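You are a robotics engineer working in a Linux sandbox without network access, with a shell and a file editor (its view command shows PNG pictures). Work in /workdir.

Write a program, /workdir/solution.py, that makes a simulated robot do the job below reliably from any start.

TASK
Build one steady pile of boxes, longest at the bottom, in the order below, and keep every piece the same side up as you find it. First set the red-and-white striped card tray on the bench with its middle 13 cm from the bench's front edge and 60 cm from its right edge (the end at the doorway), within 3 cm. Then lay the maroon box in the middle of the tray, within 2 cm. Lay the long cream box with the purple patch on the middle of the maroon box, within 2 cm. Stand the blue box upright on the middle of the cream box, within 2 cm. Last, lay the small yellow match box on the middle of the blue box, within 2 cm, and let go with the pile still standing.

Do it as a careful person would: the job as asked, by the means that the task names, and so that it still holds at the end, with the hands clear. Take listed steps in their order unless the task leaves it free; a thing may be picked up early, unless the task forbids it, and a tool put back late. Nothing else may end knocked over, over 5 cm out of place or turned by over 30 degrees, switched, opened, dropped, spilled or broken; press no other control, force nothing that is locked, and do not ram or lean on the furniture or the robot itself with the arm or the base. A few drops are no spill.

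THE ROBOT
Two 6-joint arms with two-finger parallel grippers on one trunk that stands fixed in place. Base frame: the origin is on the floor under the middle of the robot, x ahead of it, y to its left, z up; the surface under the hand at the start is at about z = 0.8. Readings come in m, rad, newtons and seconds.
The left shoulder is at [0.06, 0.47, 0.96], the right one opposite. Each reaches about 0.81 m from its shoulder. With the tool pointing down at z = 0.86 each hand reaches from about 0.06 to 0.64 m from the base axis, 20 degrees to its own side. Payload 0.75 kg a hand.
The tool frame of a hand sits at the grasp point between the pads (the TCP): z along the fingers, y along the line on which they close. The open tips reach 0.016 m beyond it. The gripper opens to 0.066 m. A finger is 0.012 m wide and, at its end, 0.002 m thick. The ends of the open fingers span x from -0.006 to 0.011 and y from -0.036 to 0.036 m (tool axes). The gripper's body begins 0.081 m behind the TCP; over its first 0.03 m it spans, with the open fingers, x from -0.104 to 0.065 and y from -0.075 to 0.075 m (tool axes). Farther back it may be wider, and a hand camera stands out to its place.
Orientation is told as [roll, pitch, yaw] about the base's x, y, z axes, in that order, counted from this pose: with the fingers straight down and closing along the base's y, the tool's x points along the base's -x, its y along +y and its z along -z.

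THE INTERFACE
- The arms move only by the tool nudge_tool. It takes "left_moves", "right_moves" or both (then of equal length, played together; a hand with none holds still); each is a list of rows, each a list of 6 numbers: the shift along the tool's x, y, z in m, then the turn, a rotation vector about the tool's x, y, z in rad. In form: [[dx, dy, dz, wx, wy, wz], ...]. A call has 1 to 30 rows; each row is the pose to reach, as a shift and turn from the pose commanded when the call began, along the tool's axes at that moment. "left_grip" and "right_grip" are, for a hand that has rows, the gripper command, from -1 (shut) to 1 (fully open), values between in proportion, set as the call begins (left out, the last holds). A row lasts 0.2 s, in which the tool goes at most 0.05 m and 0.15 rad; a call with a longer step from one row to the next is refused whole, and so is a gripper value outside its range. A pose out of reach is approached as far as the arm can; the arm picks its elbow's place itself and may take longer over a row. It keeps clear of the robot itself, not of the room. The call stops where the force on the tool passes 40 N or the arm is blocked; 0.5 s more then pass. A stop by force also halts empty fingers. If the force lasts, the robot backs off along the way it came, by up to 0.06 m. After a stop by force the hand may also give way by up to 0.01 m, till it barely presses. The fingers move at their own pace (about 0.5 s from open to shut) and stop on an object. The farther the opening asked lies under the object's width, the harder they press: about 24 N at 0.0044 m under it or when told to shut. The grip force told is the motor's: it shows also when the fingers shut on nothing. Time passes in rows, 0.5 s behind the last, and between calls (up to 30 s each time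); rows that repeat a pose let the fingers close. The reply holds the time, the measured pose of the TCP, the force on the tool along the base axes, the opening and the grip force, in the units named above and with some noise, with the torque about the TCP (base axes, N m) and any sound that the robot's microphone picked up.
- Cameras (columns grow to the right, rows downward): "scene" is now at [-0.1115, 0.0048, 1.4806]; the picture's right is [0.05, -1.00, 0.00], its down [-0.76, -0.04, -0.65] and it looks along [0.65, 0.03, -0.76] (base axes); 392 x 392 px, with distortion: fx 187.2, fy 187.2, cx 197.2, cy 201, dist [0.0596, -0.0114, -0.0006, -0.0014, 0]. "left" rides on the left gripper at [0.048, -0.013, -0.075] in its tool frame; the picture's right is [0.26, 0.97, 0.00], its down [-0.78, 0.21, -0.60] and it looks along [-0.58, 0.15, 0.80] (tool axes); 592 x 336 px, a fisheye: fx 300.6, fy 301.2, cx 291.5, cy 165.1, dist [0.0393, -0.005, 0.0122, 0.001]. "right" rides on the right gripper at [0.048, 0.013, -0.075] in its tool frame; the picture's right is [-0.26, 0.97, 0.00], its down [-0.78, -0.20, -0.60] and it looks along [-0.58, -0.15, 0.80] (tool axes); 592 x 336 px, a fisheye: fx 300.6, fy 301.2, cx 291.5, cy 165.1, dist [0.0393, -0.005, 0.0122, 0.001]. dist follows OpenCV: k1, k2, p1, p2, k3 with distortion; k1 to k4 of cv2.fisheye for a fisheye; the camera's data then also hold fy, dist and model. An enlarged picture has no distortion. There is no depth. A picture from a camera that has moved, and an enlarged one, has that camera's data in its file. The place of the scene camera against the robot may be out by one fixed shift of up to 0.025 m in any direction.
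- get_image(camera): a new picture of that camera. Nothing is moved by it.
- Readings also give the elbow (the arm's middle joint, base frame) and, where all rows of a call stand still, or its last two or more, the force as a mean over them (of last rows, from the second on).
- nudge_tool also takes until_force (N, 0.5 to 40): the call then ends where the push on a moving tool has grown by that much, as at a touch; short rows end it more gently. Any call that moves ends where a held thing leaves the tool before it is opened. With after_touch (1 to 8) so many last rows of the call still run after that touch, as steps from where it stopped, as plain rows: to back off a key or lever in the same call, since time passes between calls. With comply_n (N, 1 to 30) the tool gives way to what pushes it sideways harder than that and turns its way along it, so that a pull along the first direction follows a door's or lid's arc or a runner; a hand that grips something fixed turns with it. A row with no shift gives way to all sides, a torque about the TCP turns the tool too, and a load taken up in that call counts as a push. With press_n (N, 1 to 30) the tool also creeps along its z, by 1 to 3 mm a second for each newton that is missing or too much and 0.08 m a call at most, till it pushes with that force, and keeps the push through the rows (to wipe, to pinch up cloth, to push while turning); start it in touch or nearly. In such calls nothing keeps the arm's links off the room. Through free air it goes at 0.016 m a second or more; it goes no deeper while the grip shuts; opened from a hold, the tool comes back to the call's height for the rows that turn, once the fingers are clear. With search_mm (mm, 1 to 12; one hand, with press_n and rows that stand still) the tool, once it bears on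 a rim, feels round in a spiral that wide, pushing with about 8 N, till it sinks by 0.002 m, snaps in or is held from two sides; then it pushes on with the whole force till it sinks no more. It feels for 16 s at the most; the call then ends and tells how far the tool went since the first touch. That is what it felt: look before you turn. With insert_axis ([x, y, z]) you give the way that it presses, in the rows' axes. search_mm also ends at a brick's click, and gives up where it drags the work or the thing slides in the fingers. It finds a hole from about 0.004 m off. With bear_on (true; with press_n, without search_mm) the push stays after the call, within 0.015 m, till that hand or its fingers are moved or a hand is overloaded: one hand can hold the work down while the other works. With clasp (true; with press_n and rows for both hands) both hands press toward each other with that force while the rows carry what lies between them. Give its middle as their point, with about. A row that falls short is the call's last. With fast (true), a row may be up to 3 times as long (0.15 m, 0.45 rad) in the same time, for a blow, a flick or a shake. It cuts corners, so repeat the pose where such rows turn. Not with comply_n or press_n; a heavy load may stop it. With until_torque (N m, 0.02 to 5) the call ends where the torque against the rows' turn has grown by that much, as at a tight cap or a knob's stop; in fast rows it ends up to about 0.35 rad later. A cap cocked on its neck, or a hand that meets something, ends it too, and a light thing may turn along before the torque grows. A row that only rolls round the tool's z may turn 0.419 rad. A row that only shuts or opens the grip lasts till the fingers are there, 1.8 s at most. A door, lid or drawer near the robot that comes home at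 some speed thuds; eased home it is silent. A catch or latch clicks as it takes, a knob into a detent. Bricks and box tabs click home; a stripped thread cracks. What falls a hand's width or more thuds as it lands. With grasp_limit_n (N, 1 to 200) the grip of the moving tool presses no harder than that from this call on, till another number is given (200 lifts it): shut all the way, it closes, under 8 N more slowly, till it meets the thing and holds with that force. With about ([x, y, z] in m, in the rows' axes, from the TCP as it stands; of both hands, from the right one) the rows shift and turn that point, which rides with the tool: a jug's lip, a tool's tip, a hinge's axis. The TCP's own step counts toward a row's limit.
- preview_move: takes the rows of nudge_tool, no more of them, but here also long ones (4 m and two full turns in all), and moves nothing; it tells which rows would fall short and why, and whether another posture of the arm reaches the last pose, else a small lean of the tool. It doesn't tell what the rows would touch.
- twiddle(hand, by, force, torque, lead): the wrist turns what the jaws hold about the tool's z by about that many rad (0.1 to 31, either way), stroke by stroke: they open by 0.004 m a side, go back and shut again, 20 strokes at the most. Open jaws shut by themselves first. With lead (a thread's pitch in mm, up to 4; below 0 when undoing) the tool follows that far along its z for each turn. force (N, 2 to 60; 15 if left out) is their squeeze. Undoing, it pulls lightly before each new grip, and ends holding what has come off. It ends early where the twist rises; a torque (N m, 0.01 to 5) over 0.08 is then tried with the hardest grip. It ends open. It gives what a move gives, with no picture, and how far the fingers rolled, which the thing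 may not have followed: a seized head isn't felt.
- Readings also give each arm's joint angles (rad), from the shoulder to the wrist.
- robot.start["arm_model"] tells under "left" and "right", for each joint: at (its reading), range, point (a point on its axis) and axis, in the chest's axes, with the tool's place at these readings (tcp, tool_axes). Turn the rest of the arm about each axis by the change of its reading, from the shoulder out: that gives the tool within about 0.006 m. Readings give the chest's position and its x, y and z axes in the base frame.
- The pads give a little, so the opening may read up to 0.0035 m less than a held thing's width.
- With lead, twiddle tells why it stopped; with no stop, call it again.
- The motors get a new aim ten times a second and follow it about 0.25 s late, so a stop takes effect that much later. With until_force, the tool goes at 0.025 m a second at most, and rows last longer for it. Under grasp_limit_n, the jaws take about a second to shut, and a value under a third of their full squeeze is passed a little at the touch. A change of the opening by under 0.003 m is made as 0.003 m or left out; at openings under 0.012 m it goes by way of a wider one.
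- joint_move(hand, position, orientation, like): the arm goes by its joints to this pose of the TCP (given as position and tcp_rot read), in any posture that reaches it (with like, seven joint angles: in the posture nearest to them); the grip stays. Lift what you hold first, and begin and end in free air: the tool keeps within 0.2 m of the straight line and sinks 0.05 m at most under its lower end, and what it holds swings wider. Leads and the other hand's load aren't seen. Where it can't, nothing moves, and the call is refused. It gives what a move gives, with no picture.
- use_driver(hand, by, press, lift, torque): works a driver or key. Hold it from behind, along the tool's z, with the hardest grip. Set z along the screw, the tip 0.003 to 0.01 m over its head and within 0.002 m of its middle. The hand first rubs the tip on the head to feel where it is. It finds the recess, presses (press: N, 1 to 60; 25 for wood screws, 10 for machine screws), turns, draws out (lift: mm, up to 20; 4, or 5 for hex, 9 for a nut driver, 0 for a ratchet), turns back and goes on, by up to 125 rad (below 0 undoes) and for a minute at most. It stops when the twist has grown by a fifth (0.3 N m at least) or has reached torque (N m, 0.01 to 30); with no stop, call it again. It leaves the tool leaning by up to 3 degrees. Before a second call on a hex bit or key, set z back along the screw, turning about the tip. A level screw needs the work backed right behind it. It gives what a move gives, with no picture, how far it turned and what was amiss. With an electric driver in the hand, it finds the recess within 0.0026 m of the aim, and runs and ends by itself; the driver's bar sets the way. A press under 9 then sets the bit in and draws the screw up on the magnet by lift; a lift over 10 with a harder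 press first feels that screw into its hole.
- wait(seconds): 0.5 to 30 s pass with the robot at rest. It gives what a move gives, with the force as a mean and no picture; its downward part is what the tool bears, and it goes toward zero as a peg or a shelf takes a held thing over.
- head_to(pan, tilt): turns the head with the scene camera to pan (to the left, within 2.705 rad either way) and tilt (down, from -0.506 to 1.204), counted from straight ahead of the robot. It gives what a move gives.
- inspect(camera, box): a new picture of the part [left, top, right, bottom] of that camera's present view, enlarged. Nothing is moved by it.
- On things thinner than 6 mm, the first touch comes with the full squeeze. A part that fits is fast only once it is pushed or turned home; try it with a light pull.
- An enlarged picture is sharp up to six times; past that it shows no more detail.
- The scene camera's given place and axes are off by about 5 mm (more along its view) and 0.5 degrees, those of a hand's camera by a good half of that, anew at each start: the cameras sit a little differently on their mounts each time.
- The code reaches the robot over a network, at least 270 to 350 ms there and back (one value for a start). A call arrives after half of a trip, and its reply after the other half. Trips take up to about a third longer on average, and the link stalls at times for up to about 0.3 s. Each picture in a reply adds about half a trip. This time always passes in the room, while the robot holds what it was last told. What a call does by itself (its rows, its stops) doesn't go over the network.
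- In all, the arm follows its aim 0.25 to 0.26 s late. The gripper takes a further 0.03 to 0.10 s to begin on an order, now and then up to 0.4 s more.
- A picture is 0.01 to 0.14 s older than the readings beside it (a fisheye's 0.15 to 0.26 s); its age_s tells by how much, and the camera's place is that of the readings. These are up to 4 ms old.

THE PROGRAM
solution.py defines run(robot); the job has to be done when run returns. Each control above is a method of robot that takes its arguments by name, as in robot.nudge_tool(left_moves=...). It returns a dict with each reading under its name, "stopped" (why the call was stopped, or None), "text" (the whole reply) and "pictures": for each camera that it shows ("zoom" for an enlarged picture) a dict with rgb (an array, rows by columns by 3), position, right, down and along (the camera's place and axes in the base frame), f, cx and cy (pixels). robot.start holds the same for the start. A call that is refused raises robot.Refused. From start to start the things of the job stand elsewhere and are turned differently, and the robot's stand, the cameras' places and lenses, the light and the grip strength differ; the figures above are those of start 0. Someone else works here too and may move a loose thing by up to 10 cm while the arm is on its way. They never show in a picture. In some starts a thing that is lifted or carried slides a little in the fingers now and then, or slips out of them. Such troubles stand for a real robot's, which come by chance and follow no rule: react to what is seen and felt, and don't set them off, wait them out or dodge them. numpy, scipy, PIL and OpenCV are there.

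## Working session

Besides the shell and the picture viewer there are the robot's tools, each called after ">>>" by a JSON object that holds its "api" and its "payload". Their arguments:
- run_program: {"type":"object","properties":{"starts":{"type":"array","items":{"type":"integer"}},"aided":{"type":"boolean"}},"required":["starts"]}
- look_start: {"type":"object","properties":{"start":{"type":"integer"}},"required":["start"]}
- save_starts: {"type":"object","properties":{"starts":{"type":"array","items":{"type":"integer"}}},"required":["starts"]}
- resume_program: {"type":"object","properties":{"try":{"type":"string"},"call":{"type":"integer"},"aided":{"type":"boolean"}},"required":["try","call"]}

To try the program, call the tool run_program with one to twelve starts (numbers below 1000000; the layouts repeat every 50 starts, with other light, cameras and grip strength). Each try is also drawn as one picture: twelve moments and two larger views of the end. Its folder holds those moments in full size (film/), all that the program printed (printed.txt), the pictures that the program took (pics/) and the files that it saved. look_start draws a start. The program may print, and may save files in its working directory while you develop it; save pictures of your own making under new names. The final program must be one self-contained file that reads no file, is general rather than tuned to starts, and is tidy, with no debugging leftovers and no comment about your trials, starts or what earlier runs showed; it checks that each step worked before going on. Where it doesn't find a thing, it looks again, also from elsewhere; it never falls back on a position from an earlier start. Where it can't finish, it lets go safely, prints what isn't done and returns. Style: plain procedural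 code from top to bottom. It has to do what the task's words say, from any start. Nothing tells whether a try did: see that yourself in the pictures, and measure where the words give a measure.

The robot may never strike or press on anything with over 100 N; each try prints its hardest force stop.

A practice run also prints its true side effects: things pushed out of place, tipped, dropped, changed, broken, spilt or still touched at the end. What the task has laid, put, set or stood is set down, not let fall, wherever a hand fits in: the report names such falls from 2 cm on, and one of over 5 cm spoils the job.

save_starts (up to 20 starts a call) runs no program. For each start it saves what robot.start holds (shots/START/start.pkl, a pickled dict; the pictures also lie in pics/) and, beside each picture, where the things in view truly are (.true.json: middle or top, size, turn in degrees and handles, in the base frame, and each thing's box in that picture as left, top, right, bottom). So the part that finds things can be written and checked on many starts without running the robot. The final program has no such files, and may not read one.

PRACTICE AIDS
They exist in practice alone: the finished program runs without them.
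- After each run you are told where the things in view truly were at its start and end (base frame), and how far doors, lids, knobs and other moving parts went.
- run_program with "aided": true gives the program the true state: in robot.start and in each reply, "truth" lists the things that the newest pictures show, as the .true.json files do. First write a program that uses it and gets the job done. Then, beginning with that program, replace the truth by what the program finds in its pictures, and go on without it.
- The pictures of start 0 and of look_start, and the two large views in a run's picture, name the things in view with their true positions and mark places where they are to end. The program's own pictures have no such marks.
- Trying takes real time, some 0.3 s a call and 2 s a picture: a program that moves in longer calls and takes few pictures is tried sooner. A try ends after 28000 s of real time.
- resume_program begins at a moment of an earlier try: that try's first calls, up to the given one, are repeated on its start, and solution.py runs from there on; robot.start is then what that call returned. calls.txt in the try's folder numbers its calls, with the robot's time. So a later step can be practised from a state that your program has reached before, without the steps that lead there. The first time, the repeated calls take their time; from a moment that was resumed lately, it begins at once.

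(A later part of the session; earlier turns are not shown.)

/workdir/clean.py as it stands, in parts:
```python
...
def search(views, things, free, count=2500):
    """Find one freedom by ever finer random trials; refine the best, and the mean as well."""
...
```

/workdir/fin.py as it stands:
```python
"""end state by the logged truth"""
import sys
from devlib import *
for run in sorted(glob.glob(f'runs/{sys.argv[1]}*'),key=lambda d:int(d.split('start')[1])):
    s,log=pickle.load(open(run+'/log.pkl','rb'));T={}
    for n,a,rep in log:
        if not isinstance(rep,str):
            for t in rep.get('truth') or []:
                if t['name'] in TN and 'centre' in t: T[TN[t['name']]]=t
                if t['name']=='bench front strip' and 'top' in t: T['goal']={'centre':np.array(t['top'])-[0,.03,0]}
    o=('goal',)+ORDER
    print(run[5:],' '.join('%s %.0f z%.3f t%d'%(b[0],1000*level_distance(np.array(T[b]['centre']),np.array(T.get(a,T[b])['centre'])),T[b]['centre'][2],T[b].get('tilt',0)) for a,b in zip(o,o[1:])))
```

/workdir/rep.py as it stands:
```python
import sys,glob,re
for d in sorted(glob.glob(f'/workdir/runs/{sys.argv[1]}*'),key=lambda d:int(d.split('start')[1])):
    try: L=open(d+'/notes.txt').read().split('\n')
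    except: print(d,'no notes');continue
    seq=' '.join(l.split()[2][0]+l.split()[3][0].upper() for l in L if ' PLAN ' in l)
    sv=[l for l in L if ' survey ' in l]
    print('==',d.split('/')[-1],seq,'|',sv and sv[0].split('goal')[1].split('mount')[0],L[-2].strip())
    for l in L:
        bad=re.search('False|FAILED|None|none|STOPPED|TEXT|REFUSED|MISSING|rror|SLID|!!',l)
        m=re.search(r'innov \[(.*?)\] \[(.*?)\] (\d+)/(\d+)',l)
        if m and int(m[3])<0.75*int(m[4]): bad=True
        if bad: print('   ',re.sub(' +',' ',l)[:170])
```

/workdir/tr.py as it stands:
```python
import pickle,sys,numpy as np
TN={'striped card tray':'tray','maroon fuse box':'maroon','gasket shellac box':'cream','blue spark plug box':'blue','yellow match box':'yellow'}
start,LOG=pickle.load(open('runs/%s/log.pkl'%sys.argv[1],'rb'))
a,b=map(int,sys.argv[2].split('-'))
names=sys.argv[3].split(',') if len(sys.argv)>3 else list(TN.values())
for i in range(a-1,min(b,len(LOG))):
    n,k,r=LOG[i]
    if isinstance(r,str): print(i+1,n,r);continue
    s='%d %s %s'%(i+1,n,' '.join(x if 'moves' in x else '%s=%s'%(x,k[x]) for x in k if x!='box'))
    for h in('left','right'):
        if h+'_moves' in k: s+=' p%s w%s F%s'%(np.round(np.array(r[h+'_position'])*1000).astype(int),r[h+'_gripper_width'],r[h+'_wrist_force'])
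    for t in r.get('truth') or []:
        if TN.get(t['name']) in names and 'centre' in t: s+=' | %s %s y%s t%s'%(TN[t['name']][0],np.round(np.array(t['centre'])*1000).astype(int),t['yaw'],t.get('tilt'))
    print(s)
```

>>> {"api": "run_program", "payload": {"starts": [60,61,62,63,64,65,66,67,68,69,70,71], "aided": true}}

```text
start 60: the program ran to its end; ended at 539 s after 346 calls; force stops 0; side effects: none; picture: runs/016_start60/film.png
truly, at the start (base frame, m): striped card tray middle [0.369, 0.201, 0.81], turned 0.0 degrees; bench front strip top [0.41, -0.02, 0.8], turned -90.0 degrees; maroon fuse box middle [0.395, -0.287, 0.82], turned -90.0 degrees; striped card tray top [0.369, 0.201, 0.802], turned 0.0 degrees; gasket shellac box middle [0.322, -0.269, 0.818], turned -90.0 degrees; blue spark plug box middle [0.399, 0.069, 0.844], turned 75.0 degrees; yellow match box middle [0.379, -0.055, 0.807], turned 88.0 degrees; hex key middle [0.575, -0.431, 0.807], turned -88.0 degrees; teal solenoid coil middle [0.595, -0.302, 0.825], turned -125.0 degrees; green screwdriver middle [0.612, -0.516, 0.817], turned -107.0 degrees; knurled coil nut middle [0.655, -0.36, 0.811], turned -90.0 degrees; thread tape spool middle [0.595, -0.19, 0.813], turned -80.0 degrees; 19 mm spanner middle [0.705, -0.488, 0.809], turned -87.0 degrees; black-lidded gas reducer middle [0.733, -0.218, 0.857], turned 168.0 degrees; ball pein hammer middle [0.806, -0.448, 0.816], turned -90.0 degrees
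truly, at the end (base frame, m): striped card tray middle [0.413, -0.049, 0.81], turned -90.0 degrees; bench front strip top [0.41, -0.02, 0.8], turned -90.0 degrees; maroon fuse box middle [0.414, -0.048, 0.824], turned -90.0 degrees; striped card tray top [0.413, -0.049, 0.802], turned -90.0 degrees; gasket shellac box middle [0.414, -0.047, 0.862], turned -90.0 degrees; blue spark plug box middle [0.415, -0.046, 0.924], turned 15.0 degrees; yellow match box middle [0.415, -0.046, 0.975], turned 90.0 degrees; hex key middle [0.575, -0.431, 0.807], turned -88.0 degrees; teal solenoid coil middle [0.595, -0.302, 0.825], turned -125.0 degrees; cotton waste wad middle [0.622, 0.458, 0.82]; green screwdriver middle [0.612, -0.516, 0.817], turned -107.0 degrees; black knurled idle screw middle [0.657, -0.231, 0.912], turned 168.0 degrees
truly, parts that move: probe rod slides from -85 (shut) to 0 (open) mm: -0 at the start, -0 to -0 on the way, -0 at the end
The pile is built and the hands are clear.

start 61: the program ran to its end; ended at 504 s after 310 calls; force stops 0; side effects: none; picture: runs/016_start61/film.png
truly, at the start (base frame, m): striped card tray middle [0.414, 0.259, 0.81], turned 0.0 degrees; bench front strip top [0.41, -0.02, 0.8], turned -90.0 degrees; maroon fuse box middle [0.425, -0.247, 0.82], turned -90.0 degrees; striped card tray top [0.414, 0.259, 0.802], turned 0.0 degrees; gasket shellac box middle [0.349, -0.326, 0.818], turned -90.0 degrees; blue spark plug box middle [0.474, -0.045, 0.844], turned -123.0 degrees; yellow match box middle [0.357, -0.003, 0.807], turned 149.0 degrees; thread tape spool middle [0.595, -0.19, 0.813], turned -80.0 degrees; black knurled idle screw middle [0.657, -0.231, 0.912], turned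 168.0 degrees; floral cloth middle [0.718, 0.128, 0.804], its own corners [[0.534, 0.334, 0.801], [0.549, -0.08, 0.801], [0.893, -0.08, 0.801], [0.877, 0.344, 0.801]], 84% lying open; teal solenoid coil middle [0.595, -0.302, 0.825], turned -125.0 degrees
truly, at the end (base frame, m): striped card tray middle [0.408, -0.048, 0.81], turned -90.0 degrees; bench front strip top [0.41, -0.02, 0.8], turned -90.0 degrees; maroon fuse box middle [0.409, -0.046, 0.824], turned -90.0 degrees; striped card tray top [0.408, -0.048, 0.802], turned -90.0 degrees; gasket shellac box middle [0.409, -0.044, 0.862], turned -90.0 degrees; blue spark plug box middle [0.41, -0.044, 0.924], turned -89.0 degrees; yellow match box middle [0.409, -0.045, 0.975], turned 165.0 degrees; hex key middle [0.575, -0.431, 0.807], turned -88.0 degrees; teal solenoid coil middle [0.595, -0.302, 0.825], turned -125.0 degrees; green screwdriver middle [0.612, -0.516, 0.817], turned -107.0 degrees; cotton waste wad middle [0.622, 0.458, 0.82]; black knurled idle screw middle [0.657, -0.231, 0.912], turned 168.0 degrees
The pile is built and the hands are clear.

start 62: the program ran to its end; ended at 511 s after 316 calls; force stops 0; side effects: none; picture: runs/016_start62/film.png
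truly, at the start (base frame, m): striped card tray middle [0.419, 0.245, 0.81], turned 0.0 degrees; bench front strip top [0.41, -0.02, 0.8], turned -90.0 degrees; maroon fuse box middle [0.482, -0.295, 0.82], turned -90.0 degrees; striped card tray top [0.419, 0.245, 0.802], turned 0.0 degrees; gasket shellac box middle [0.412, -0.317, 0.818], turned -90.0 degrees; blue spark plug box middle [0.499, 0.07, 0.844], turned -129.0 degrees; yellow match box middle [0.338, -0.085, 0.807], turned -160.0 degrees; black knurled idle screw middle [0.657, -0.231, 0.912], turned 168.0 degrees; thread tape spool middle [0.595, -0.19, 0.813], turned -80.0 degrees; teal solenoid coil middle [0.595, -0.302, 0.825], turned -125.0 degrees; hex key middle [0.575, -0.431, 0.807], turned -88.0 degrees; knurled coil nut middle [0.655, -0.36, 0.811], turned -90.0 degrees; floral cloth middle [0.718, 0.128, 0.804], its own corners [[0.534, 0.334, 0.801], [0.549, -0.08, 0.801], [0.893, -0.08, 0.801], [0.877, 0.344, 0.801]], 84% lying open; black-lidded gas reducer middle [0.733, -0.218, 0.857], turned 168.0 degrees; green screwdriver middle [0.612, -0.516, 0.817], turned -107.0 degrees
truly, at the end (base frame, m): striped card tray middle [0.409, -0.052, 0.81], turned -90.0 degrees; bench front strip top [0.41, -0.02, 0.8], turned -90.0 degrees; maroon fuse box middle [0.409, -0.054, 0.824], turned -90.0 degrees; striped card tray top [0.409, -0.052, 0.802], turned -90.0 degrees; gasket shellac box middle [0.409, -0.054, 0.862], turned -89.0 degrees; blue spark plug box middle [0.41, -0.054, 0.924], turned -163.0 degrees; yellow match box middle [0.409, -0.052, 0.975], turned -103.0 degrees; hex key middle [0.575, -0.431, 0.807], turned -88.0 degrees; teal solenoid coil middle [0.595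, -0.302, 0.825], turned -125.0 degrees; cotton waste wad middle [0.622, 0.458, 0.82]; green screwdriver middle [0.612, -0.516, 0.817], turned -107.0 degrees; black knurled idle screw middle [0.657, -0.231, 0.912], turned 168.0 degrees; knurled coil nut middle [0.655, -0.36, 0.811], turned -90.0 degrees
truly, parts that move: probe rod slides from -85 (shut) to 0 (open) mm: -0 at the start, -0 to -0 on the way, -0 at the end; vice jaw slides from 0 (shut) to 80 (open) mm: 0 at the start, 0 to 0 on the way, 0 at the end
The pile is built and the hands are clear.

start 63: the program ran to its end; ended at 570 s after 359 calls; force stops 0; side effects: none; picture: runs/016_start63/film.png
truly, at the start (base frame, m): striped card tray middle [0.296, 0.142, 0.81], turned 0.0 degrees; bench front strip top [0.36, -0.02, 0.8], turned -90.0 degrees; maroon fuse box middle [0.419, -0.316, 0.82], turned -90.0 degrees; striped card tray top [0.296, 0.142, 0.802], turned 0.0 degrees; gasket shellac box middle [0.355, -0.306, 0.818], turned -90.0 degrees; blue spark plug box middle [0.447, 0.058, 0.844], turned -149.0 degrees; yellow match box middle [0.366, -0.034, 0.807], turned -41.0 degrees; black knurled idle screw middle [0.607, -0.231, 0.912], turned 168.0 degrees; teal solenoid coil middle [0.545, -0.302, 0.825], turned -125.0 degrees; thread tape spool middle [0.545, -0.19, 0.813], turned -80.0 degrees; hex key middle [0.525, -0.431, 0.807], turned -88.0 degrees; knurled coil nut middle [0.605, -0.36, 0.811], turned -90.0 degrees; floral cloth middle [0.668, 0.128, 0.804], its own corners [[0.484, 0.334, 0.801], [0.499, -0.08, 0.801], [0.843, -0.08, 0.801], [0.827, 0.344, 0.801]], 84% lying open; black-lidded gas reducer middle [0.683, -0.218, 0.857],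 turned 168.0 degrees; green screwdriver middle [0.562, -0.516, 0.817], turned -107.0 degrees
truly, at the end (base frame, m): striped card tray middle [0.359, -0.053, 0.81], turned -90.0 degrees; bench front strip top [0.36, -0.02, 0.8], turned -90.0 degrees; maroon fuse box middle [0.361, -0.052, 0.824], turned -90.0 degrees; striped card tray top [0.359, -0.053, 0.802], turned -90.0 degrees; gasket shellac box middle [0.361, -0.052, 0.862], turned -90.0 degrees; blue spark plug box middle [0.362, -0.052, 0.924], turned -179.0 degrees; yellow match box middle [0.361, -0.053, 0.975], turned 0.0 degrees; hex key middle [0.525, -0.431, 0.807], turned -88.0 degrees; cotton waste wad middle [0.572, 0.458, 0.82]; teal solenoid coil middle [0.545, -0.302, 0.825], turned -125.0 degrees; green screwdriver middle [0.562, -0.516, 0.817], turned -107.0 degrees; black knurled idle screw middle [0.607, -0.231, 0.912], turned 168.0 degrees; knurled coil nut middle [0.605, -0.36, 0.811], turned -90.0 degrees; thread tape spool middle [0.545, -0.19, 0.813], turned -80.0 degrees
truly, parts that move: probe rod slides from -85 (shut) to 0 (open) mm: -0 at the start, -0 to -0 on the way, -0 at the end
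The pile is built and the hands are clear.

start 64: the program ran to its end; ended at 514 s after 314 calls; force stops 0; side effects: none; picture: runs/016_start64/film.png
truly, at the start (base frame, m): striped card tray middle [0.487, 0.309, 0.81], turned 0.0 degrees; bench front strip top [0.46, 0.03, 0.8], turned -90.0 degrees; maroon fuse box middle [0.457, -0.237, 0.82], turned -90.0 degrees; striped card tray top [0.487, 0.309, 0.802], turned 0.0 degrees; gasket shellac box middle [0.353, -0.244, 0.818], turned -90.0 degrees; blue spark plug box middle [0.485, 0.04, 0.844], turned 12.0 degrees; yellow match box middle [0.434, 0.13, 0.807], turned 126.0 degrees; teal solenoid coil middle [0.645, -0.252, 0.825], turned -125.0 degrees; black knurled idle screw middle [0.707, -0.181, 0.912], turned 168.0 degrees; hex key middle [0.625, -0.381, 0.807], turned -88.0 degrees; thread tape spool middle [0.645, -0.14, 0.813], turned -80.0 degrees; knurled coil nut middle [0.705, -0.31, 0.811], turned -90.0 degrees; green screwdriver middle [0.662, -0.466, 0.817], turned -107.0 degrees; black-lidded gas reducer middle [0.783, -0.168, 0.857], turned 168.0 degrees
truly, at the end (base frame, m): striped card tray middle [0.461, 0.002, 0.81], turned -90.0 degrees; bench front strip top [0.46, 0.03, 0.8], turned -90.0 degrees; maroon fuse box middle [0.46, 0.002, 0.824], turned -91.0 degrees; striped card tray top [0.461, 0.002, 0.802], turned -90.0 degrees; gasket shellac box middle [0.461, 0.002, 0.862], turned -90.0 degrees; blue spark plug box middle [0.46, 0.0, 0.924], turned 14.0 degrees; yellow match box middle [0.461, 0.0, 0.975], turned -167.0 degrees; hex key middle [0.625, -0.381, 0.807], turned -88.0 degrees
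truly, parts that move: vice jaw slides from 0 (shut) to 80 (open) mm: 0 at the start, 0 to 0 on the way, 0 at the end; probe rod slides from -85 (shut) to 0 (open) mm: -0 at the start, -0 to -0 on the way, -0 at the end; vice screw bar turns from 0 (shut) to 200 (open) degrees: 0 at the start, 0 to 0 on the way, 0 at the end; red test key slides from 0 (shut) to 4 (open) mm: -0 at the start, -0 to -0 on the way, -0 at the end; tester mains switch turns from -22 (shut) to 22 (open) degrees: -22 at the start, -22 to -22 on the way, -22 at the end
The pile is built and the hands are clear.

start 65: the program ran to its end; ended at 508 s after 321 calls; force stops 0; side effects: none; picture: runs/016_start65/film.png
truly, at the start (base frame, m): striped card tray middle [0.381, 0.331, 0.81], turned 0.0 degrees; bench front strip top [0.41, 0.03, 0.8], turned -90.0 degrees; maroon fuse box middle [0.462, -0.251, 0.82], turned -90.0 degrees; striped card tray top [0.381, 0.331, 0.802], turned 0.0 degrees; gasket shellac box middle [0.403, -0.2, 0.818], turned -90.0 degrees; blue spark plug box middle [0.487, 0.047, 0.844], turned -72.0 degrees; yellow match box middle [0.303, 0.085, 0.807], turned -23.0 degrees; black knurled idle screw middle [0.657, -0.181, 0.912], turned 168.0 degrees; teal solenoid coil middle [0.595, -0.252, 0.825], turned -125.0 degrees; thread tape spool middle [0.595, -0.14, 0.813], turned -80.0 degrees; hex key middle [0.575, -0.381, 0.807], turned -88.0 degrees; knurled coil nut middle [0.655, -0.31, 0.811], turned -90.0 degrees; green screwdriver middle [0.612, -0.466, 0.817], turned -107.0 degrees; black-lidded gas reducer middle [0.733, -0.168, 0.857], turned 168.0 degrees; floral cloth middle [0.718, 0.178, 0.804], its own corners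 [[0.534, 0.384, 0.801], [0.549, -0.03, 0.801], [0.893, -0.03, 0.801], [0.877, 0.394, 0.801]], 84% lying open
truly, at the end (base frame, m): striped card tray middle [0.408, 0.002, 0.81], turned -90.0 degrees; bench front strip top [0.41, 0.03, 0.8], turned -90.0 degrees; maroon fuse box middle [0.409, 0.003, 0.824], turned -90.0 degrees; striped card tray top [0.408, 0.002, 0.802], turned -90.0 degrees; gasket shellac box middle [0.409, 0.002, 0.862], turned -90.0 degrees; blue spark plug box middle [0.408, 0.001, 0.924], turned -90.0 degrees; yellow match box middle [0.409, 0.0, 0.975], turned -165.0 degrees; hex key middle [0.575, -0.381, 0.807], turned -88.0 degrees; cotton waste wad middle [0.622, 0.508, 0.82]; green screwdriver middle [0.612, -0.466, 0.817], turned -107.0 degrees
truly, parts that move: probe rod slides from -85 (shut) to 0 (open) mm: -0 at the start, -0 to -0 on the way, -0 at the end; vice jaw slides from 0 (shut) to 80 (open) mm: 0 at the start, 0 to 0 on the way, 0 at the end; vice screw bar turns from 0 (shut) to 200 (open) degrees: 0 at the start, 0 to 0 on the way, 0 at the end
The pile is built and the hands are clear.

start 66: the program ran to its end; ended at 531 s after 346 calls; force stops 0; side effects: none; picture: runs/016_start66/film.png
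truly, at the start (base frame, m): striped card tray middle [0.431, 0.216, 0.81], turned 0.0 degrees; bench front strip top [0.41, 0.03, 0.8], turned -90.0 degrees; maroon fuse box middle [0.498, -0.216, 0.82], turned -90.0 degrees; striped card tray top [0.431, 0.216, 0.802], turned 0.0 degrees; gasket shellac box middle [0.432, -0.234, 0.818], turned -90.0 degrees; blue spark plug box middle [0.458, 0.104, 0.844], turned -150.0 degrees; yellow match box middle [0.331, 0.028, 0.807], turned -179.0 degrees; teal solenoid coil middle [0.595, -0.252, 0.825], turned -125.0 degrees; black knurled idle screw middle [0.657, -0.181, 0.912], turned 168.0 degrees; hex key middle [0.575, -0.381, 0.807], turned -88.0 degrees; thread tape spool middle [0.595, -0.14, 0.813], turned -80.0 degrees; knurled coil nut middle [0.655, -0.31, 0.811], turned -90.0 degrees; green screwdriver middle [0.612, -0.466, 0.817], turned -107.0 degrees; black-lidded gas reducer middle [0.733, -0.168, 0.857], turned 168.0 degrees
truly, at the end (base frame, m): striped card tray middle [0.412, 0.001, 0.81], turned -90.0 degrees; bench front strip top [0.41, 0.03, 0.8], turned -90.0 degrees; maroon fuse box middle [0.414, 0.003, 0.824], turned -90.0 degrees; striped card tray top [0.412, 0.001, 0.802], turned -90.0 degrees; gasket shellac box middle [0.413, 0.003, 0.862], turned -90.0 degrees; blue spark plug box middle [0.415, 0.002, 0.924], turned -179.0 degrees; yellow match box middle [0.415, 0.001, 0.975], turned 75.0 degrees; hex key middle [0.575, -0.381, 0.807], turned -88.0 degrees; green screwdriver middle [0.612, -0.466, 0.817], turned -107.0 degrees; cotton waste wad middle [0.622, 0.508, 0.82]; teal solenoid coil middle [0.595, -0.252, 0.825], turned -125.0 degrees
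truly, parts that move: probe rod slides from -85 (shut) to 0 (open) mm: -0 at the start, -0 to -0 on the way, -0 at the end
The pile is built and the hands are clear.

start 67: the program ran to its end; ended at 523 s after 332 calls; force stops 0; side effects: none; picture: runs/016_start67/film.png
truly, at the start (base frame, m): striped card tray middle [0.389, 0.189, 0.81], turned 0.0 degrees; bench front strip top [0.36, 0.03, 0.8], turned -90.0 degrees; maroon fuse box middle [0.381, -0.222, 0.82], turned -90.0 degrees; striped card tray top [0.389, 0.189, 0.802], turned 0.0 degrees; gasket shellac box middle [0.317, -0.243, 0.818], turned -90.0 degrees; blue spark plug box middle [0.427, 0.043, 0.844], turned -115.0 degrees; yellow match box middle [0.306, 0.036, 0.807], turned -50.0 degrees; hex key middle [0.525, -0.381, 0.807], turned -88.0 degrees; black knurled idle screw middle [0.607, -0.18, 0.912], turned 168.0 degrees; teal solenoid coil middle [0.545, -0.252, 0.825], turned -125.0 degrees; green screwdriver middle [0.562, -0.466, 0.817], turned -107.0 degrees; knurled coil nut middle [0.605, -0.31, 0.811], turned -90.0 degrees; thread tape spool middle [0.545, -0.14, 0.813], turned -80.0 degrees; 19 mm spanner middle [0.655, -0.437, 0.809], turned -87.0 degrees; black-lidded gas reducer middle [0.683, -0.167, 0.857], turned 168.0 degrees; floral cloth middle [0.668, 0.178, 0.804], its own corners [[0.484, 0.384, 0.801], [0.499, -0.03, 0.801], [0.843, -0.03, 0.801], [0.827, 0.394, 0.801]], 84% lying open
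truly, at the end (base frame, m): striped card tray middle [0.36, 0.002, 0.81], turned -90.0 degrees; bench front strip top [0.36, 0.03, 0.8], turned -90.0 degrees; maroon fuse box middle [0.361, 0.005, 0.824], turned -90.0 degrees; striped card tray top [0.36, 0.002, 0.802], turned -90.0 degrees; gasket shellac box middle [0.361, 0.006, 0.862], turned -90.0 degrees; blue spark plug box middle [0.36, 0.006, 0.924], turned -180.0 degrees; yellow match box middle [0.36, 0.007, 0.975], turned -90.0 degrees; hex key middle [0.525, -0.381, 0.807], turned -88.0 degrees; green screwdriver middle [0.562, -0.466, 0.817], turned -107.0 degrees; cotton waste wad middle [0.572, 0.508, 0.82]; teal solenoid coil middle [0.545, -0.252, 0.825], turned -125.0 degrees; black knurled idle screw middle [0.607, -0.18, 0.912], turned 168.0 degrees; knurled coil nut middle [0.605, -0.31, 0.811], turned -90.0 degrees
truly, parts that move: probe rod slides from -85 (shut) to 0 (open) mm: -0 at the start, -0 to -0 on the way, -0 at the end; vice jaw slides from 0 (shut) to 80 (open) mm: 0 at the start, 0 to 0 on the way, 0 at the end
The pile is built and the hands are clear.

start 68: the program ran to its end; ended at 511 s after 317 calls; force stops 0; side effects: none; picture: runs/016_start68/film.png
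truly, at the start (base frame, m): striped card tray middle [0.474, 0.319, 0.81], turned 0.0 degrees; bench front strip top [0.46, 0.08, 0.8], turned -90.0 degrees; maroon fuse box middle [0.517, -0.164, 0.82], turned -90.0 degrees; striped card tray top [0.474, 0.319, 0.802], turned 0.0 degrees; gasket shellac box middle [0.427, -0.134, 0.818], turned -90.0 degrees; blue spark plug box middle [0.465, 0.193, 0.844], turned -3.0 degrees; yellow match box middle [0.448, 0.066, 0.807], turned 50.0 degrees; thread tape spool middle [0.645, -0.09, 0.813], turned -80.0 degrees; teal solenoid coil middle [0.645, -0.202, 0.825], turned -125.0 degrees; black knurled idle screw middle [0.707, -0.13, 0.912], turned 168.0 degrees; hex key middle [0.625, -0.331, 0.807], turned -88.0 degrees; knurled coil nut middle [0.705, -0.26, 0.811], turned -90.0 degrees
truly, at the end (base frame, m): striped card tray middle [0.458, 0.048, 0.81], turned -90.0 degrees; bench front strip top [0.46, 0.08, 0.8], turned -90.0 degrees; maroon fuse box middle [0.46, 0.047, 0.824], turned -90.0 degrees; striped card tray top [0.458, 0.048, 0.802], turned -90.0 degrees; gasket shellac box middle [0.459, 0.046, 0.862], turned -90.0 degrees; blue spark plug box middle [0.46, 0.044, 0.924], turned -75.0 degrees; yellow match box middle [0.46, 0.045, 0.975], turned 30.0 degrees
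truly, parts that move: probe rod slides from -85 (shut) to 0 (open) mm: -0 at the start, -0 to -0 on the way, -0 at the end; red test key slides from 0 (shut) to 4 (open) mm: -0 at the start, -0 to -0 on the way, -0 at the end; tester mains switch turns from -22 (shut) to 22 (open) degrees: -22 at the start, -22 to -22 on the way, -22 at the end
The pile is built and the hands are clear.

start 69: the program ran to its end; ended at 571 s after 372 calls; force stops 0; side effects: none; picture: runs/016_start69/film.png
truly, at the start (base frame, m): striped card tray middle [0.314, 0.402, 0.81], turned 0.0 degrees; bench front strip top [0.36, 0.08, 0.8], turned -90.0 degrees; maroon fuse box middle [0.393, -0.227, 0.82], turned -90.0 degrees; striped card tray top [0.314, 0.402, 0.802], turned 0.0 degrees; gasket shellac box middle [0.242, -0.141, 0.818], turned -90.0 degrees; blue spark plug box middle [0.448, 0.107, 0.844], turned -84.0 degrees; yellow match box middle [0.297, 0.084, 0.807], turned -106.0 degrees; black knurled idle screw middle [0.607, -0.13, 0.912], turned 168.0 degrees; thread tape spool middle [0.545, -0.09, 0.813], turned -80.0 degrees; teal solenoid coil middle [0.545, -0.202, 0.825], turned -125.0 degrees; hex key middle [0.525, -0.331, 0.807], turned -88.0 degrees; floral cloth middle [0.668, 0.228, 0.804], its own corners [[0.484, 0.434, 0.801], [0.499, 0.02, 0.801], [0.843, 0.02, 0.801], [0.827, 0.444, 0.801]], 84% lying open; knurled coil nut middle [0.605, -0.26, 0.811], turned -90.0 degrees; black-lidded gas reducer middle [0.683, -0.117, 0.857], turned 168.0 degrees; green screwdriver middle [0.562, -0.416, 0.817], turned -107.0 degrees
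truly, at the end (base frame, m): striped card tray middle [0.357, 0.045, 0.81], turned -90.0 degrees; maroon fuse box middle [0.354, 0.04, 0.824], turned -89.0 degrees; striped card tray top [0.357, 0.045, 0.802], turned -90.0 degrees; gasket shellac box middle [0.348, 0.038, 0.862], turned -90.0 degrees; blue spark plug box middle [0.349, 0.037, 0.924], turned -89.0 degrees; yellow match box middle [0.349, 0.038, 0.975], turned -90.0 degrees; hex key middle [0.525, -0.331, 0.807], turned -88.0 degrees; green screwdriver middle [0.562, -0.416, 0.817], turned -107.0 degrees; cotton waste wad middle [0.572, 0.558, 0.82]; teal solenoid coil middle [0.545, -0.202, 0.825], turned -125.0 degrees
truly, parts that move: probe rod slides from -85 (shut) to 0 (open) mm: -0 at the start, -0 to -0 on the way, -0 at the end; vice jaw slides from 0 (shut) to 80 (open) mm: 0 at the start, 0 to 0 on the way, 0 at the end; red test key slides from 0 (shut) to 4 (open) mm: -0 at the start, -0 to -0 on the way, -0 at the end; tester mains switch turns from -22 (shut) to 22 (open) degrees: -22 at the start, -22 to -22 on the way, -22 at the end; vice screw bar turns from 0 (shut) to 200 (open) degrees: 0 at the start, 0 to 0 on the way, 0 at the end
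The pile is built and the hands are clear.

start 70: the program ran to its end; ended at 536 s after 327 calls; force stops 0; side effects: none; picture: runs/016_start70/film.png
truly, at the start (base frame, m): striped card tray middle [0.376, 0.222, 0.81], turned 0.0 degrees; bench front strip top [0.41, 0.03, 0.8], turned -90.0 degrees; maroon fuse box middle [0.432, -0.242, 0.82], turned -90.0 degrees; striped card tray top [0.376, 0.222, 0.802], turned 0.0 degrees; gasket shellac box middle [0.315, -0.203, 0.818], turned -90.0 degrees; blue spark plug box middle [0.433, 0.119, 0.844], turned -121.0 degrees; yellow match box middle [0.4, 0.012, 0.807], turned 177.0 degrees; black knurled idle screw middle [0.657, -0.181, 0.912], turned 168.0 degrees; thread tape spool middle [0.595, -0.14, 0.813], turned -80.0 degrees; teal solenoid coil middle [0.595, -0.252, 0.825], turned -125.0 degrees; hex key middle [0.575, -0.381, 0.807], turned -88.0 degrees
truly, at the end (base frame, m): striped card tray middle [0.408, 0.001, 0.81], turned -90.0 degrees; bench front strip top [0.41, 0.03, 0.8], turned -90.0 degrees; maroon fuse box middle [0.409, 0.002, 0.824], turned -91.0 degrees; striped card tray top [0.408, 0.001, 0.802], turned -90.0 degrees; gasket shellac box middle [0.409, 0.002, 0.862], turned -91.0 degrees; blue spark plug box middle [0.409, 0.002, 0.924], turned -164.0 degrees; yellow match box middle [0.408, 0.003, 0.975], turned 16.0 degrees; hex key middle [0.575, -0.381, 0.807], turned -88.0 degrees; cotton waste wad middle [0.622, 0.508, 0.82]; green screwdriver middle [0.612, -0.466, 0.817], turned -107.0 degrees; teal solenoid coil middle [0.595, -0.252, 0.825], turned -125.0 degrees
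truly, parts that move: probe rod slides from -85 (shut) to 0 (open) mm: -0 at the start, -0 to -0 on the way, -0 at the end; vice jaw slides from 0 (shut) to 80 (open) mm: 0 at the start, 0 to 0 on the way, 0 at the end; vice screw bar turns from 0 (shut) to 200 (open) degrees: 0 at the start, 0 to 0 on the way, 0 at the end; red test key slides from 0 (shut) to 4 (open) mm: -0 at the start, -0 to -0 on the way, -0 at the end
The pile is built and the hands are clear.

start 71: the program ran to its end; ended at 526 s after 312 calls; force stops 0; side effects: none; picture: runs/016_start71/film.png
truly, at the start (base frame, m): striped card tray middle [0.425, 0.377, 0.81], turned 0.0 degrees; bench front strip top [0.41, 0.08, 0.8], turned -90.0 degrees; maroon fuse box middle [0.445, -0.121, 0.82], turned -90.0 degrees; striped card tray top [0.425, 0.377, 0.802], turned 0.0 degrees; gasket shellac box middle [0.353, -0.163, 0.818], turned -90.0 degrees; blue spark plug box middle [0.504, 0.224, 0.844], turned -2.0 degrees; yellow match box middle [0.397, 0.084, 0.807], turned -102.0 degrees; teal solenoid coil middle [0.595, -0.202, 0.825], turned -125.0 degrees; thread tape spool middle [0.595, -0.09, 0.813], turned -80.0 degrees; black knurled idle screw middle [0.657, -0.13, 0.912], turned 168.0 degrees; hex key middle [0.575, -0.331, 0.807], turned -88.0 degrees; knurled coil nut middle [0.655, -0.26, 0.811], turned -90.0 degrees; green screwdriver middle [0.612, -0.416, 0.817], turned -107.0 degrees; black-lidded gas reducer middle [0.733, -0.117, 0.857], turned 168.0 degrees
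truly, at the end (base frame, m): striped card tray middle [0.411, 0.05, 0.81], turned -90.0 degrees; bench front strip top [0.41, 0.08, 0.8], turned -90.0 degrees; maroon fuse box middle [0.412, 0.052, 0.824], turned -90.0 degrees; striped card tray top [0.411, 0.05, 0.802], turned -90.0 degrees; gasket shellac box middle [0.412, 0.053, 0.862], turned -89.0 degrees; blue spark plug box middle [0.412, 0.053, 0.924], turned -89.0 degrees; yellow match box middle [0.414, 0.053, 0.975], turned -74.0 degrees; hex key middle [0.575, -0.331, 0.807], turned -88.0 degrees; green screwdriver middle [0.612, -0.416, 0.817], turned -107.0 degrees
truly, parts that move: probe rod slides from -85 (shut) to 0 (open) mm: -0 at the start, -0 to -0 on the way, -0 at the end; vice jaw slides from 0 (shut) to 80 (open) mm: 0 at the start, 0 to 0 on the way, 0 at the end; vice screw bar turns from 0 (shut) to 200 (open) degrees: 0 at the start, 0 to 0 on the way, 0 at the end; red test key slides from 0 (shut) to 4 (open) mm: -0 at the start, -0 to -0 on the way, -0 at the end
The pile is built and the hands are clear.
```

```bash
cd /workdir && python3 fin.py 016; python3 rep.py 016 | grep -v '!! seat' | cut -c1-200; python3 mv.py 016; grep -h '!! seat' runs/016*/notes.txt | python3 -c "
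import sys,re
for l in sys.stdin:
    m=re.search(r\"'\[(.*?)\]'\",l)
    if not m or max(abs(float(x)) for x in m[1].split())>3: print(l.strip())"
```

```text
016_start60 t 3 z0.810 t0 m 1 z0.824 t0 c 1 z0.862 t0 b 1 z0.924 t0 y 0 z0.975 t0
016_start61 t 3 z0.810 t0 m 2 z0.824 t0 c 2 z0.862 t0 b 1 z0.924 t0 y 1 z0.975 t0
016_start62 t 2 z0.810 t0 m 2 z0.824 t0 c 0 z0.862 t0 b 1 z0.924 t0 y 2 z0.975 t0
016_start63 t 3 z0.810 t0 m 2 z0.824 t0 c 0 z0.862 t0 b 1 z0.924 t0 y 1 z0.975 t0
016_start64 t 2 z0.810 t0 m 1 z0.824 t0 c 1 z0.862 t0 b 2 z0.924 t0 y 1 z0.975 t0
016_start65 t 3 z0.810 t0 m 1 z0.824 t0 c 1 z0.862 t0 b 1 z0.924 t0 y 1 z0.975 t0
016_start66 t 2 z0.810 t0 m 3 z0.824 t0 c 1 z0.862 t0 b 2 z0.924 t0 y 1 z0.975 t0
016_start67 t 2 z0.810 t0 m 3 z0.824 t0 c 1 z0.862 t0 b 1 z0.924 t0 y 1 z0.975 t0
016_start68 t 3 z0.810 t0 m 2 z0.824 t0 c 1 z0.862 t0 b 2 z0.924 t0 y 1 z0.975 t0
016_start69 t 6 z0.810 t0 m 6 z0.824 t0 c 6 z0.862 t0 b 1 z0.924 t0 y 1 z0.975 t0
016_start70 t 2 z0.810 t0 m 1 z0.824 t0 c 0 z0.862 t0 b 0 z0.924 t0 y 1 z0.975 t0
016_start71 t 1 z0.810 t0 m 2 z0.824 t0 c 1 z0.862 t0 b 0 z0.924 t0 y 2 z0.975 t0
== 016_start60 bL yR tL mR cR bL yR yR |  [408.7 -57.9 800. ] yaw 0.2  346 cpu 42 clock 535.6
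    289 sight FAILED right innov [-0.2 0.4 -0.3] [-0. 0. -0.] 15/57 c0.01
    290 pick_up False width 0.0575
== 016_start61 bR yR tL mR cR bR yR |  [410.3 -40.  800. ] yaw 0.0  310 cpu 39 clock 500.1
== 016_start62 bL yR tL mR cR bL yR |  [405.2 -58.1 800. ] yaw -0.2  316 cpu 39 clock 507.6
== 016_start63 bL yR tL tL tL mR mR cR bL yR |  [350.3 -43.9 800. ] yaw 0.5  359 cpu 46 clock 566.7
    124 lift False
    138 still_there tray False
    138 pick_up False width 0.066
    181 still_there maroon False
    181 pick_up False width 0.066
== 016_start64 bL yL tL mR cR bL yL |  [472.5   6.  800. ] yaw 0.0  314 cpu 38 clock 510.6
== 016_start65 bL yL tL mR cR bL yL |  [420.7  10.  800. ] yaw 0.0  321 cpu 40 clock 504.8
== 016_start66 bL yL yR tL mR cR bL yR |  [400.2  -1.9 800. ] yaw 0.2  346 cpu 42 clock 528.1
     80 sight FAILED left innov [-0.2 1.6 -0.6] [-0.1 -0. -0. ] 15/70 c0.02
     81 pick_up False width 0.066
== 016_start67 bL yL tL tL mR cR bL yL |  [357.6  18.1 800. ] yaw 0.5  332 cpu 40 clock 520.0
    126 settle False [ 2.6 -2. 6.6] 1.2
    127 pick_up False width 0.03
== 016_start68 bL yL tL mR cR bL yL |  [465.7  56.  800. ] yaw 0.0  317 cpu 41 clock 508.1
== 016_start69 bL yL tL mR cR bL bL yL |  [356.1  40.  800. ] yaw 0.0  372 cpu 47 clock 567.8
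== 016_start70 bL yR yL tL mR cR bL yL |  [410.   -4.2 800. ] yaw -0.5  327 cpu 42 clock 532.9
     79 sight FAILED right innov [0.5 0.6 0.6] [-0.2 -0.1 0.1] 6/67 c0.01
     80 pick_up False width 0.0659
== 016_start71 bL yL tL mR cR bL yL |  [407.   61.9 800. ] yaw -0.2  312 cpu 40 clock 522.7
016_start60 285 286 t 446 yellow [ 453. -467.  807.] [-15.  59.   0.] hand dist 72 
016_start63 179 180 t 267 maroon [ 419. -316.  820.] [29. 73.  0.] hand dist 174 
016_start63 180 181 t 267 maroon [ 448. -243.  820.] [ 7. 19.  0.] hand dist 191 
016_start66 78 79 t 98 yellow [331.  28. 807.] [ 21. -55.   0.] hand dist 67 
016_start70 77 78 t 104 yellow [400.  12. 807.] [89. 27.  0.] hand dist 103 
166   !! seat ('[-0.7  0.1  3.7]', array([0.8, 0.2, 1. ]), '37/39 c1.00')
207   !! seat ('[2.8 0.5 4. ]', array([0.1, 0.4, 0.1]), '28/28 c0.94')
53   !! seat ('[1.4 0.1 7.5]', array([0.6, 0.4, 0.3]), '63/63 c0.99')
204   !! seat ('[ 2.2 -0.3  3.2]', array([ 0.6, -0.7,  0.3]), '35/35 c0.84')
240   !! seat ('[1.2 0.3 3.6]', array([-0.2, -4.5,  0.4]), '46/49 c0.53')
245   !! seat ('[ 0.9 -0.   5.6]', array([ 0.5, -3.8, -0.2]), '50/50 c0.48')
91   !! seat ('[-0.1 -0.4  5.3]', array([-0.3, -5.7, -0.4]), '55/56 c0.93')
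166   !! seat ('[-0.  -0.6  5.1]', array([0.1, 0.5, 0.2]), '39/39 c1.00')
298   !! seat ('[0.6 0.9 4.2]', array([ 0.1, -0.6, -0.4]), '65/66 c0.59')
52   !! seat ('[ 0.8  0.3 12.9]', array([-0.1, -0.5, -0.2]), '65/67 c0.99')
164   !! seat ('[1.1 0.4 4. ]', array([ 0.1, -0.3,  0. ]), '36/36 c1.00')
252   !! seat ('[12.4 -0.8 14.1]', array([-0.3,  4.4,  1.3]), '37/59 c0.29')
347   !! seat ('[ 0.8 -1.   4.1]', array([-0. , -1.1,  0.5]), '59/60 c0.59')
```

```bash
cd /workdir && sed -n '/PLAN cream/,/PLAN blue/p' runs/016_start69/notes.txt | cut -c1-180
```

```text
186 PLAN cream right cost 1.6 lean 20 head 90>91 reach 0.314>0.540 bend 0.42>0.84 open 0.054 to [356.9  37.7 861.5] 
189   still_there cream True
190   sight  right innov [ 2.3 -0.4 -1.6] [ 0.1 -0.2  0.1] 60/60 c1.00
193   settle True [-0.  -0.2 -0.9] 0.5
194   sight  right innov [-0.5  1.8 -0.5] [0.2 0.1 0.1] 44/44 c1.00
195   settle True [-0.4  0.9 -0.2] 0.2
196   settle True [ 1.2 -0.4  0.3] 0.3
198   seat ('[ 0.  -1.5  0.9]', array([-0. , -0.4, -0.2]), '25/25 c0.67')
198  pick_up True width 0.0305
201   load cream [ 241.5 -148.8  835.3] yaw 90.2 tilt 0.7 | err [-2.5 -9.8  0.3] yaw 0.2 truetilt 1 41/41 c0.87 w 0.0305
206   load cream [357.9  40.  877.4] yaw 90.6 tilt 0.7 | err [-1.1 -9.  -0.6] yaw 0.6 truetilt 1 75/76 c0.68 w 0.0305
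207   still_there maroon True
211   settle True [-0.1 -0.4 -1.3] 0.2
214   load cream [356.5  37.2 869.2] yaw 90.5 tilt 0.2 | err [-1.5 -8.8 -0.8] yaw 0.5 truetilt 1 72/72 c0.71 w 0.0305
218   touch [-1.3  0.6  0.5] [0.5, -0.4, 6.6]
221   load cream [355.8  38.3 861.3] yaw 90.9 tilt 0.4 | err [-1.2 -8.7 -0.7] yaw -0.1 truetilt 1 71/71 c0.92 w 0.0305
221  set_down True
233    seen tray [356.7  39.1 810.2] yaw -89.8 tilt 0.0 | err [-2.3 -8.9  0.2] yaw 0.2 truetilt 0 69/72 c0.84
233    seen cream [355.7  38.2 861.5] yaw 90.9 tilt 0.0 | err [-1.3 -8.8 -0.5] yaw -0.1 truetilt 0 74/74 c1.00
233    seen blue [395.6 558.9 843.7] yaw 179.0 tilt 0.0 | err [-1.4 -6.1 -0.3] yaw 0.0 truetilt 0 80/80 c1.00
233    seen maroon [356.8  38.3 823.5] yaw 90.6 tilt 0.0 | err [-2.2 -8.7 -0.5] yaw -0.4 truetilt 0 52/53 c0.86
233    seen yellow [355.9 678.4 807.5] yaw -149.7 tilt 0.0 | err [-2.1 -5.6  0.5] yaw 0.3 truetilt 0 43/43 c0.93
233 PLAN blue left cost 1.0 lean 15 head -1>-89 reach 0.316>0.515 bend 0.59>0.91 open 0.066 to [355.7  38.2 923.2] 
```

```bash
cd /workdir && sed -n '/^233 PLAN blue/,/PLAN yellow/p' runs/016_start69/notes.txt | cut -c1-180; python3 tr.py 016_start69 243-270 blue,cream | grep -v 'get_image\|inspect'
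```

```text
233 PLAN blue left cost 1.0 lean 15 head -1>-89 reach 0.316>0.515 bend 0.59>0.91 open 0.066 to [355.7  38.2 923.2] 
235   still_there blue True
236   sight  left innov [2.4 2.7 0.5] [0.8 0.4 0.5] 59/59 c1.00
237   settle True [ 0.3 -0.8 -0.3] 0.3
238   sight  left innov [-0.2  0.5 -0.3] [ 0.1 -0.  -0. ] 64/64 c1.00
239   settle True [ 0.5 -1.2 -1.2] 0.3
243   settle True [-0.9 -0.5 -2. ] 0.4
245   seat ('[-0.9 -0.2  0.8]', array([-0.5, -0.3,  0.1]), '60/61 c0.90')
245  pick_up True width 0.0494
248   load blue [396.3 559.  861.3] yaw 178.7 tilt 0.6 | err [-1.7 -6.  -0.7] yaw -0.3 truetilt 1 41/42 c1.00 w 0.0494
252   !! seat ('[12.4 -0.8 14.1]', array([-0.3,  4.4,  1.3]), '37/59 c0.29')
254   load blue [357.7  40.6 937.5] yaw 90.8 tilt 2.5 | err [-4.3 -9.4  8.5] yaw -2.2 truetilt 10 47/70 c0.84 w 0.0518
255   still_there cream True
259   settle True [ 0.  -1.2  2. ] 0.5
260   !! seat ('[-0.2  0.7 -0.6]', array([-1.3,  0.1,  0.6]), '48/60 c0.43')
262   load blue [355.5  37.3 929.1] yaw 90.8 tilt 1.9 | err [-1.5 -8.7  4.1] yaw -2.2 truetilt 5 64/74 c0.94 w 0.0508
266   settle True [-0.9  0.3 -1.2] 0.4
267   !! seat ('[-2.7  1.1  1.8]', array([-2.2, -2.9, -1.1]), '59/61 c0.37')
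269   load blue [351.5  37.6 930.4] yaw 92.3 tilt 1.5 | err [-5.5 -8.4  1.4] yaw -0.7 truetilt 3 70/76 c0.95 w 0.0505
271   settle True [-0.6 -1.  -0.4] 0.2
274   load blue [356.9  37.6 932.3] yaw 91.1 tilt 0.3 | err [-3.1 -8.4  3.3] yaw 0.1 truetilt 2 73/79 c0.95 w 0.0505
276   touch [ 2.3 -1.   2.2] [6.0, -4.0, 11.9]
277   !! seat ('[-0.5  0.1  0.1]', array([ 0.1, -0. , -0.6]), '61/61 c0.31')
279   load blue [356.1  37.5 925.7] yaw 91.7 tilt 0.5 | err [-3.9 -8.5  2.7] yaw 0.7 truetilt 0 73/76 c0.94 w 0.0502
279  set_down True
290    seen tray [354.9  36.9 810.2] yaw -89.9 tilt 0.0 | err [-2.1 -8.1  0.2] yaw 0.1 truetilt 0 68/73 c0.81
290    seen cream [347.2  30.6 861.5] yaw 90.2 tilt 0.0 | err [-1.8 -9.4 -0.5] yaw 0.2 truetilt 0 59/65 c0.91
290    seen blue [357.7  37.5 923.2] yaw 90.6 tilt 0.0 | err [-1.3 -8.5 -0.8] yaw -0.4 truetilt 0 58/58 c1.00
290    seen maroon [352.1  33.2 823.5] yaw 90.7 tilt 0.0 | err [-1.9 -7.8 -0.5] yaw -0.3 truetilt 0 51/51 c0.78
290    seen yellow [355.9 678.4 807.5] yaw -149.8 tilt 0.0 | err [-2.1 -5.6  0.5] yaw 0.2 truetilt 0 43/43 c0.92
290 PLAN blue left cost 1.2 lean 15 head -89>-90 reach 0.517>0.516 bend 0.91>0.91 open 0.066 to [347.2  30.6 923.2] 
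293   still_there blue True
294   sight  left innov [ 0.5 -0.5 -0.2] [ 0.1 -0.   0. ] 59/59 c0.66
295   settle True [-1.  -1.5 -0.3] 0.2
296   sight  left innov [-0.2 -0.5 -0.4] [ 0.  -0.1 -0.1] 65/65 c0.65
297   settle True [-0.7 -0.5 -0.3] 0.2
298   settle True [-0.2  1.   0.2] 0.2
300   seat ('[-0.5 -1.1  0.1]', array([0. , 0.2, 0.1]), '61/61 c0.21')
300  pick_up True width 0.0494
303   load blue [358.1  36.5 949. ] yaw 90.8 tilt 0.6 | err [ 0.1 -8.5 -1. ] yaw -0.2 truetilt 0 33/33 c1.00 w 0.0494
308   load blue [345.8  30.6 951.7] yaw 90.0 tilt 0.4 | err [-1.2 -8.4 -0.3] yaw -0.0 truetilt 0 67/70 c0.87 w 0.0494
309   still_there cream True
310   settle True [-1.4 -0.8  0.3] 0.2
311   !! seat ('[ 0.5 -0.2  0.3]', array([-0.,  0.,  0.]), '61/61 c0.21')
313   load blue [345.7  30.1 931.5] yaw 90.0 tilt 0.1 | err [-1.3 -8.9  0.5] yaw -0.0 truetilt 1 65/68 c0.93 w 0.0494
315   touch [-0.4 -0.6  0.2] [2.1, -2.5, 7.8]
316   !! seat ('[-0.6  0.2 -0. ]', array([ 0. , -0.1,  0.1]), '60/61 c0.22')
318   load blue [346.6  29.4 924.5] yaw 90.1 tilt 0.3 | err [-2.4 -8.6  0.5] yaw 0.1 truetilt 1 65/67 c0.93 w 0.0494
318  set_down True
329    seen tray [355.   36.6 810.2] yaw -89.8 tilt 0.0 | err [-2.  -8.4  0.2] yaw 0.2 truetilt 0 67/72 c0.81
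329    seen cream [347.   29.6 861.5] yaw 90.1 tilt 0.0 | err [-2.  -9.4 -0.5] yaw 0.1 truetilt 0 52/57 c0.86
329    seen blue [348.3  28.7 923.2] yaw 89.8 tilt 0.0 | err [-0.7 -8.3 -0.8] yaw -0.2 truetilt 0 58/59 c1.00
329    seen maroon [352.1  32.5 823.5] yaw 90.7 tilt 0.0 | err [-1.9 -8.5 -0.5] yaw -0.3 truetilt 0 51/51 c0.81
329    seen yellow [355.9 678.4 807.5] yaw -149.8 tilt 0.0 | err [-2.1 -5.6  0.5] yaw 0.2 truetilt 0 43/43 c0.92
329 PLAN yellow left cost 0.7 lean 15 head 30>-90 reach 0.314>0.532 bend 0.45>0.95 open 0.058 to [348.3  28.7 974.3] 
243 nudge_tool left_moves p[398 563 865] w0.0659 F[-2.5, 0.8, 4.5] | c [357  47 862] y-89.0 t0 | b [397 565 844] y-1.0 t0
244 nudge_tool left_moves left_grip=-1.0 p[398 563 865] w0.0494 F[-0.7, 0.0, 8.5] | c [357  47 862] y-89.0 t0 | b [397 565 844] y-1.0 t0
246 nudge_tool left_moves p[398 563 882] w0.0494 F[0.1, 0.1, -12.9] | c [357  47 862] y-89.0 t0 | b [398 565 862] y-1.0 t1
249 nudge_tool left_moves p[374 204 929] w0.0518 F[0.3, 0.5, -11.7] | c [357  47 862] y-89.0 t0 | b [376 210 890] y-61.0 t12
250 nudge_tool left_moves p[360  47 968] w0.0518 F[-11.9, 17.1, -4.3] | c [357  47 862] y-89.0 t0 | b [362  51 929] y-87.0 t11
251 nudge_tool right_moves p[ 278 -157 1011] w0.0656 F[-7.5, -10.4, -3.7] | c [357  46 862] y-89.0 t0 | b [362  50 929] y-87.0 t10
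256 nudge_tool left_moves p[359  46 968] w0.0516 F[14.3, -15.6, 4.7] | c [356  45 862] y-89.0 t1 | b [361  49 928] y-88.0 t10
257 nudge_tool left_moves p[359  44 966] w0.051 F[3.2, -2.6, 11.2] | c [354  44 863] y-89.0 t4 | b [360  48 927] y-87.0 t7
258 nudge_tool left_moves p[359  44 966] w0.0508 F[-9.6, 15.6, 0.8] | c [353  43 863] y-89.0 t6 | b [359  46 927] y-87.0 t7
259 nudge_tool left_moves p[358  44 965] w0.0508 F[2.6, 0.3, 10.4] | c [353  42 863] y-89.0 t5 | b [358  46 926] y-87.0 t6
263 nudge_tool left_moves p[358  44 965] w0.0505 F[-12.8, 14.2, -4.0] | c [349  41 863] y-89.0 t3 | b [356  46 925] y-87.0 t3
264 nudge_tool left_moves p[358  46 965] w0.0505 F[-0.7, -1.9, -9.5] | c [350  41 862] y-90.0 t0 | b [356  48 926] y-87.0 t3
265 nudge_tool left_moves p[358  45 966] w0.0505 F[1.5, -2.1, -7.8] | c [350  41 862] y-90.0 t0 | b [356  47 927] y-87.0 t3
266 nudge_tool left_moves p[358  45 967] w0.0505 F[5.7, -5.0, -5.7] | c [350  41 862] y-90.0 t0 | b [356  47 928] y-87.0 t3
270 nudge_tool left_moves p[362  45 966] w0.0505 F[-15.8, 16.2, -6.9] | c [350  41 862] y-90.0 t0 | b [359  47 927] y-89.0 t2
```

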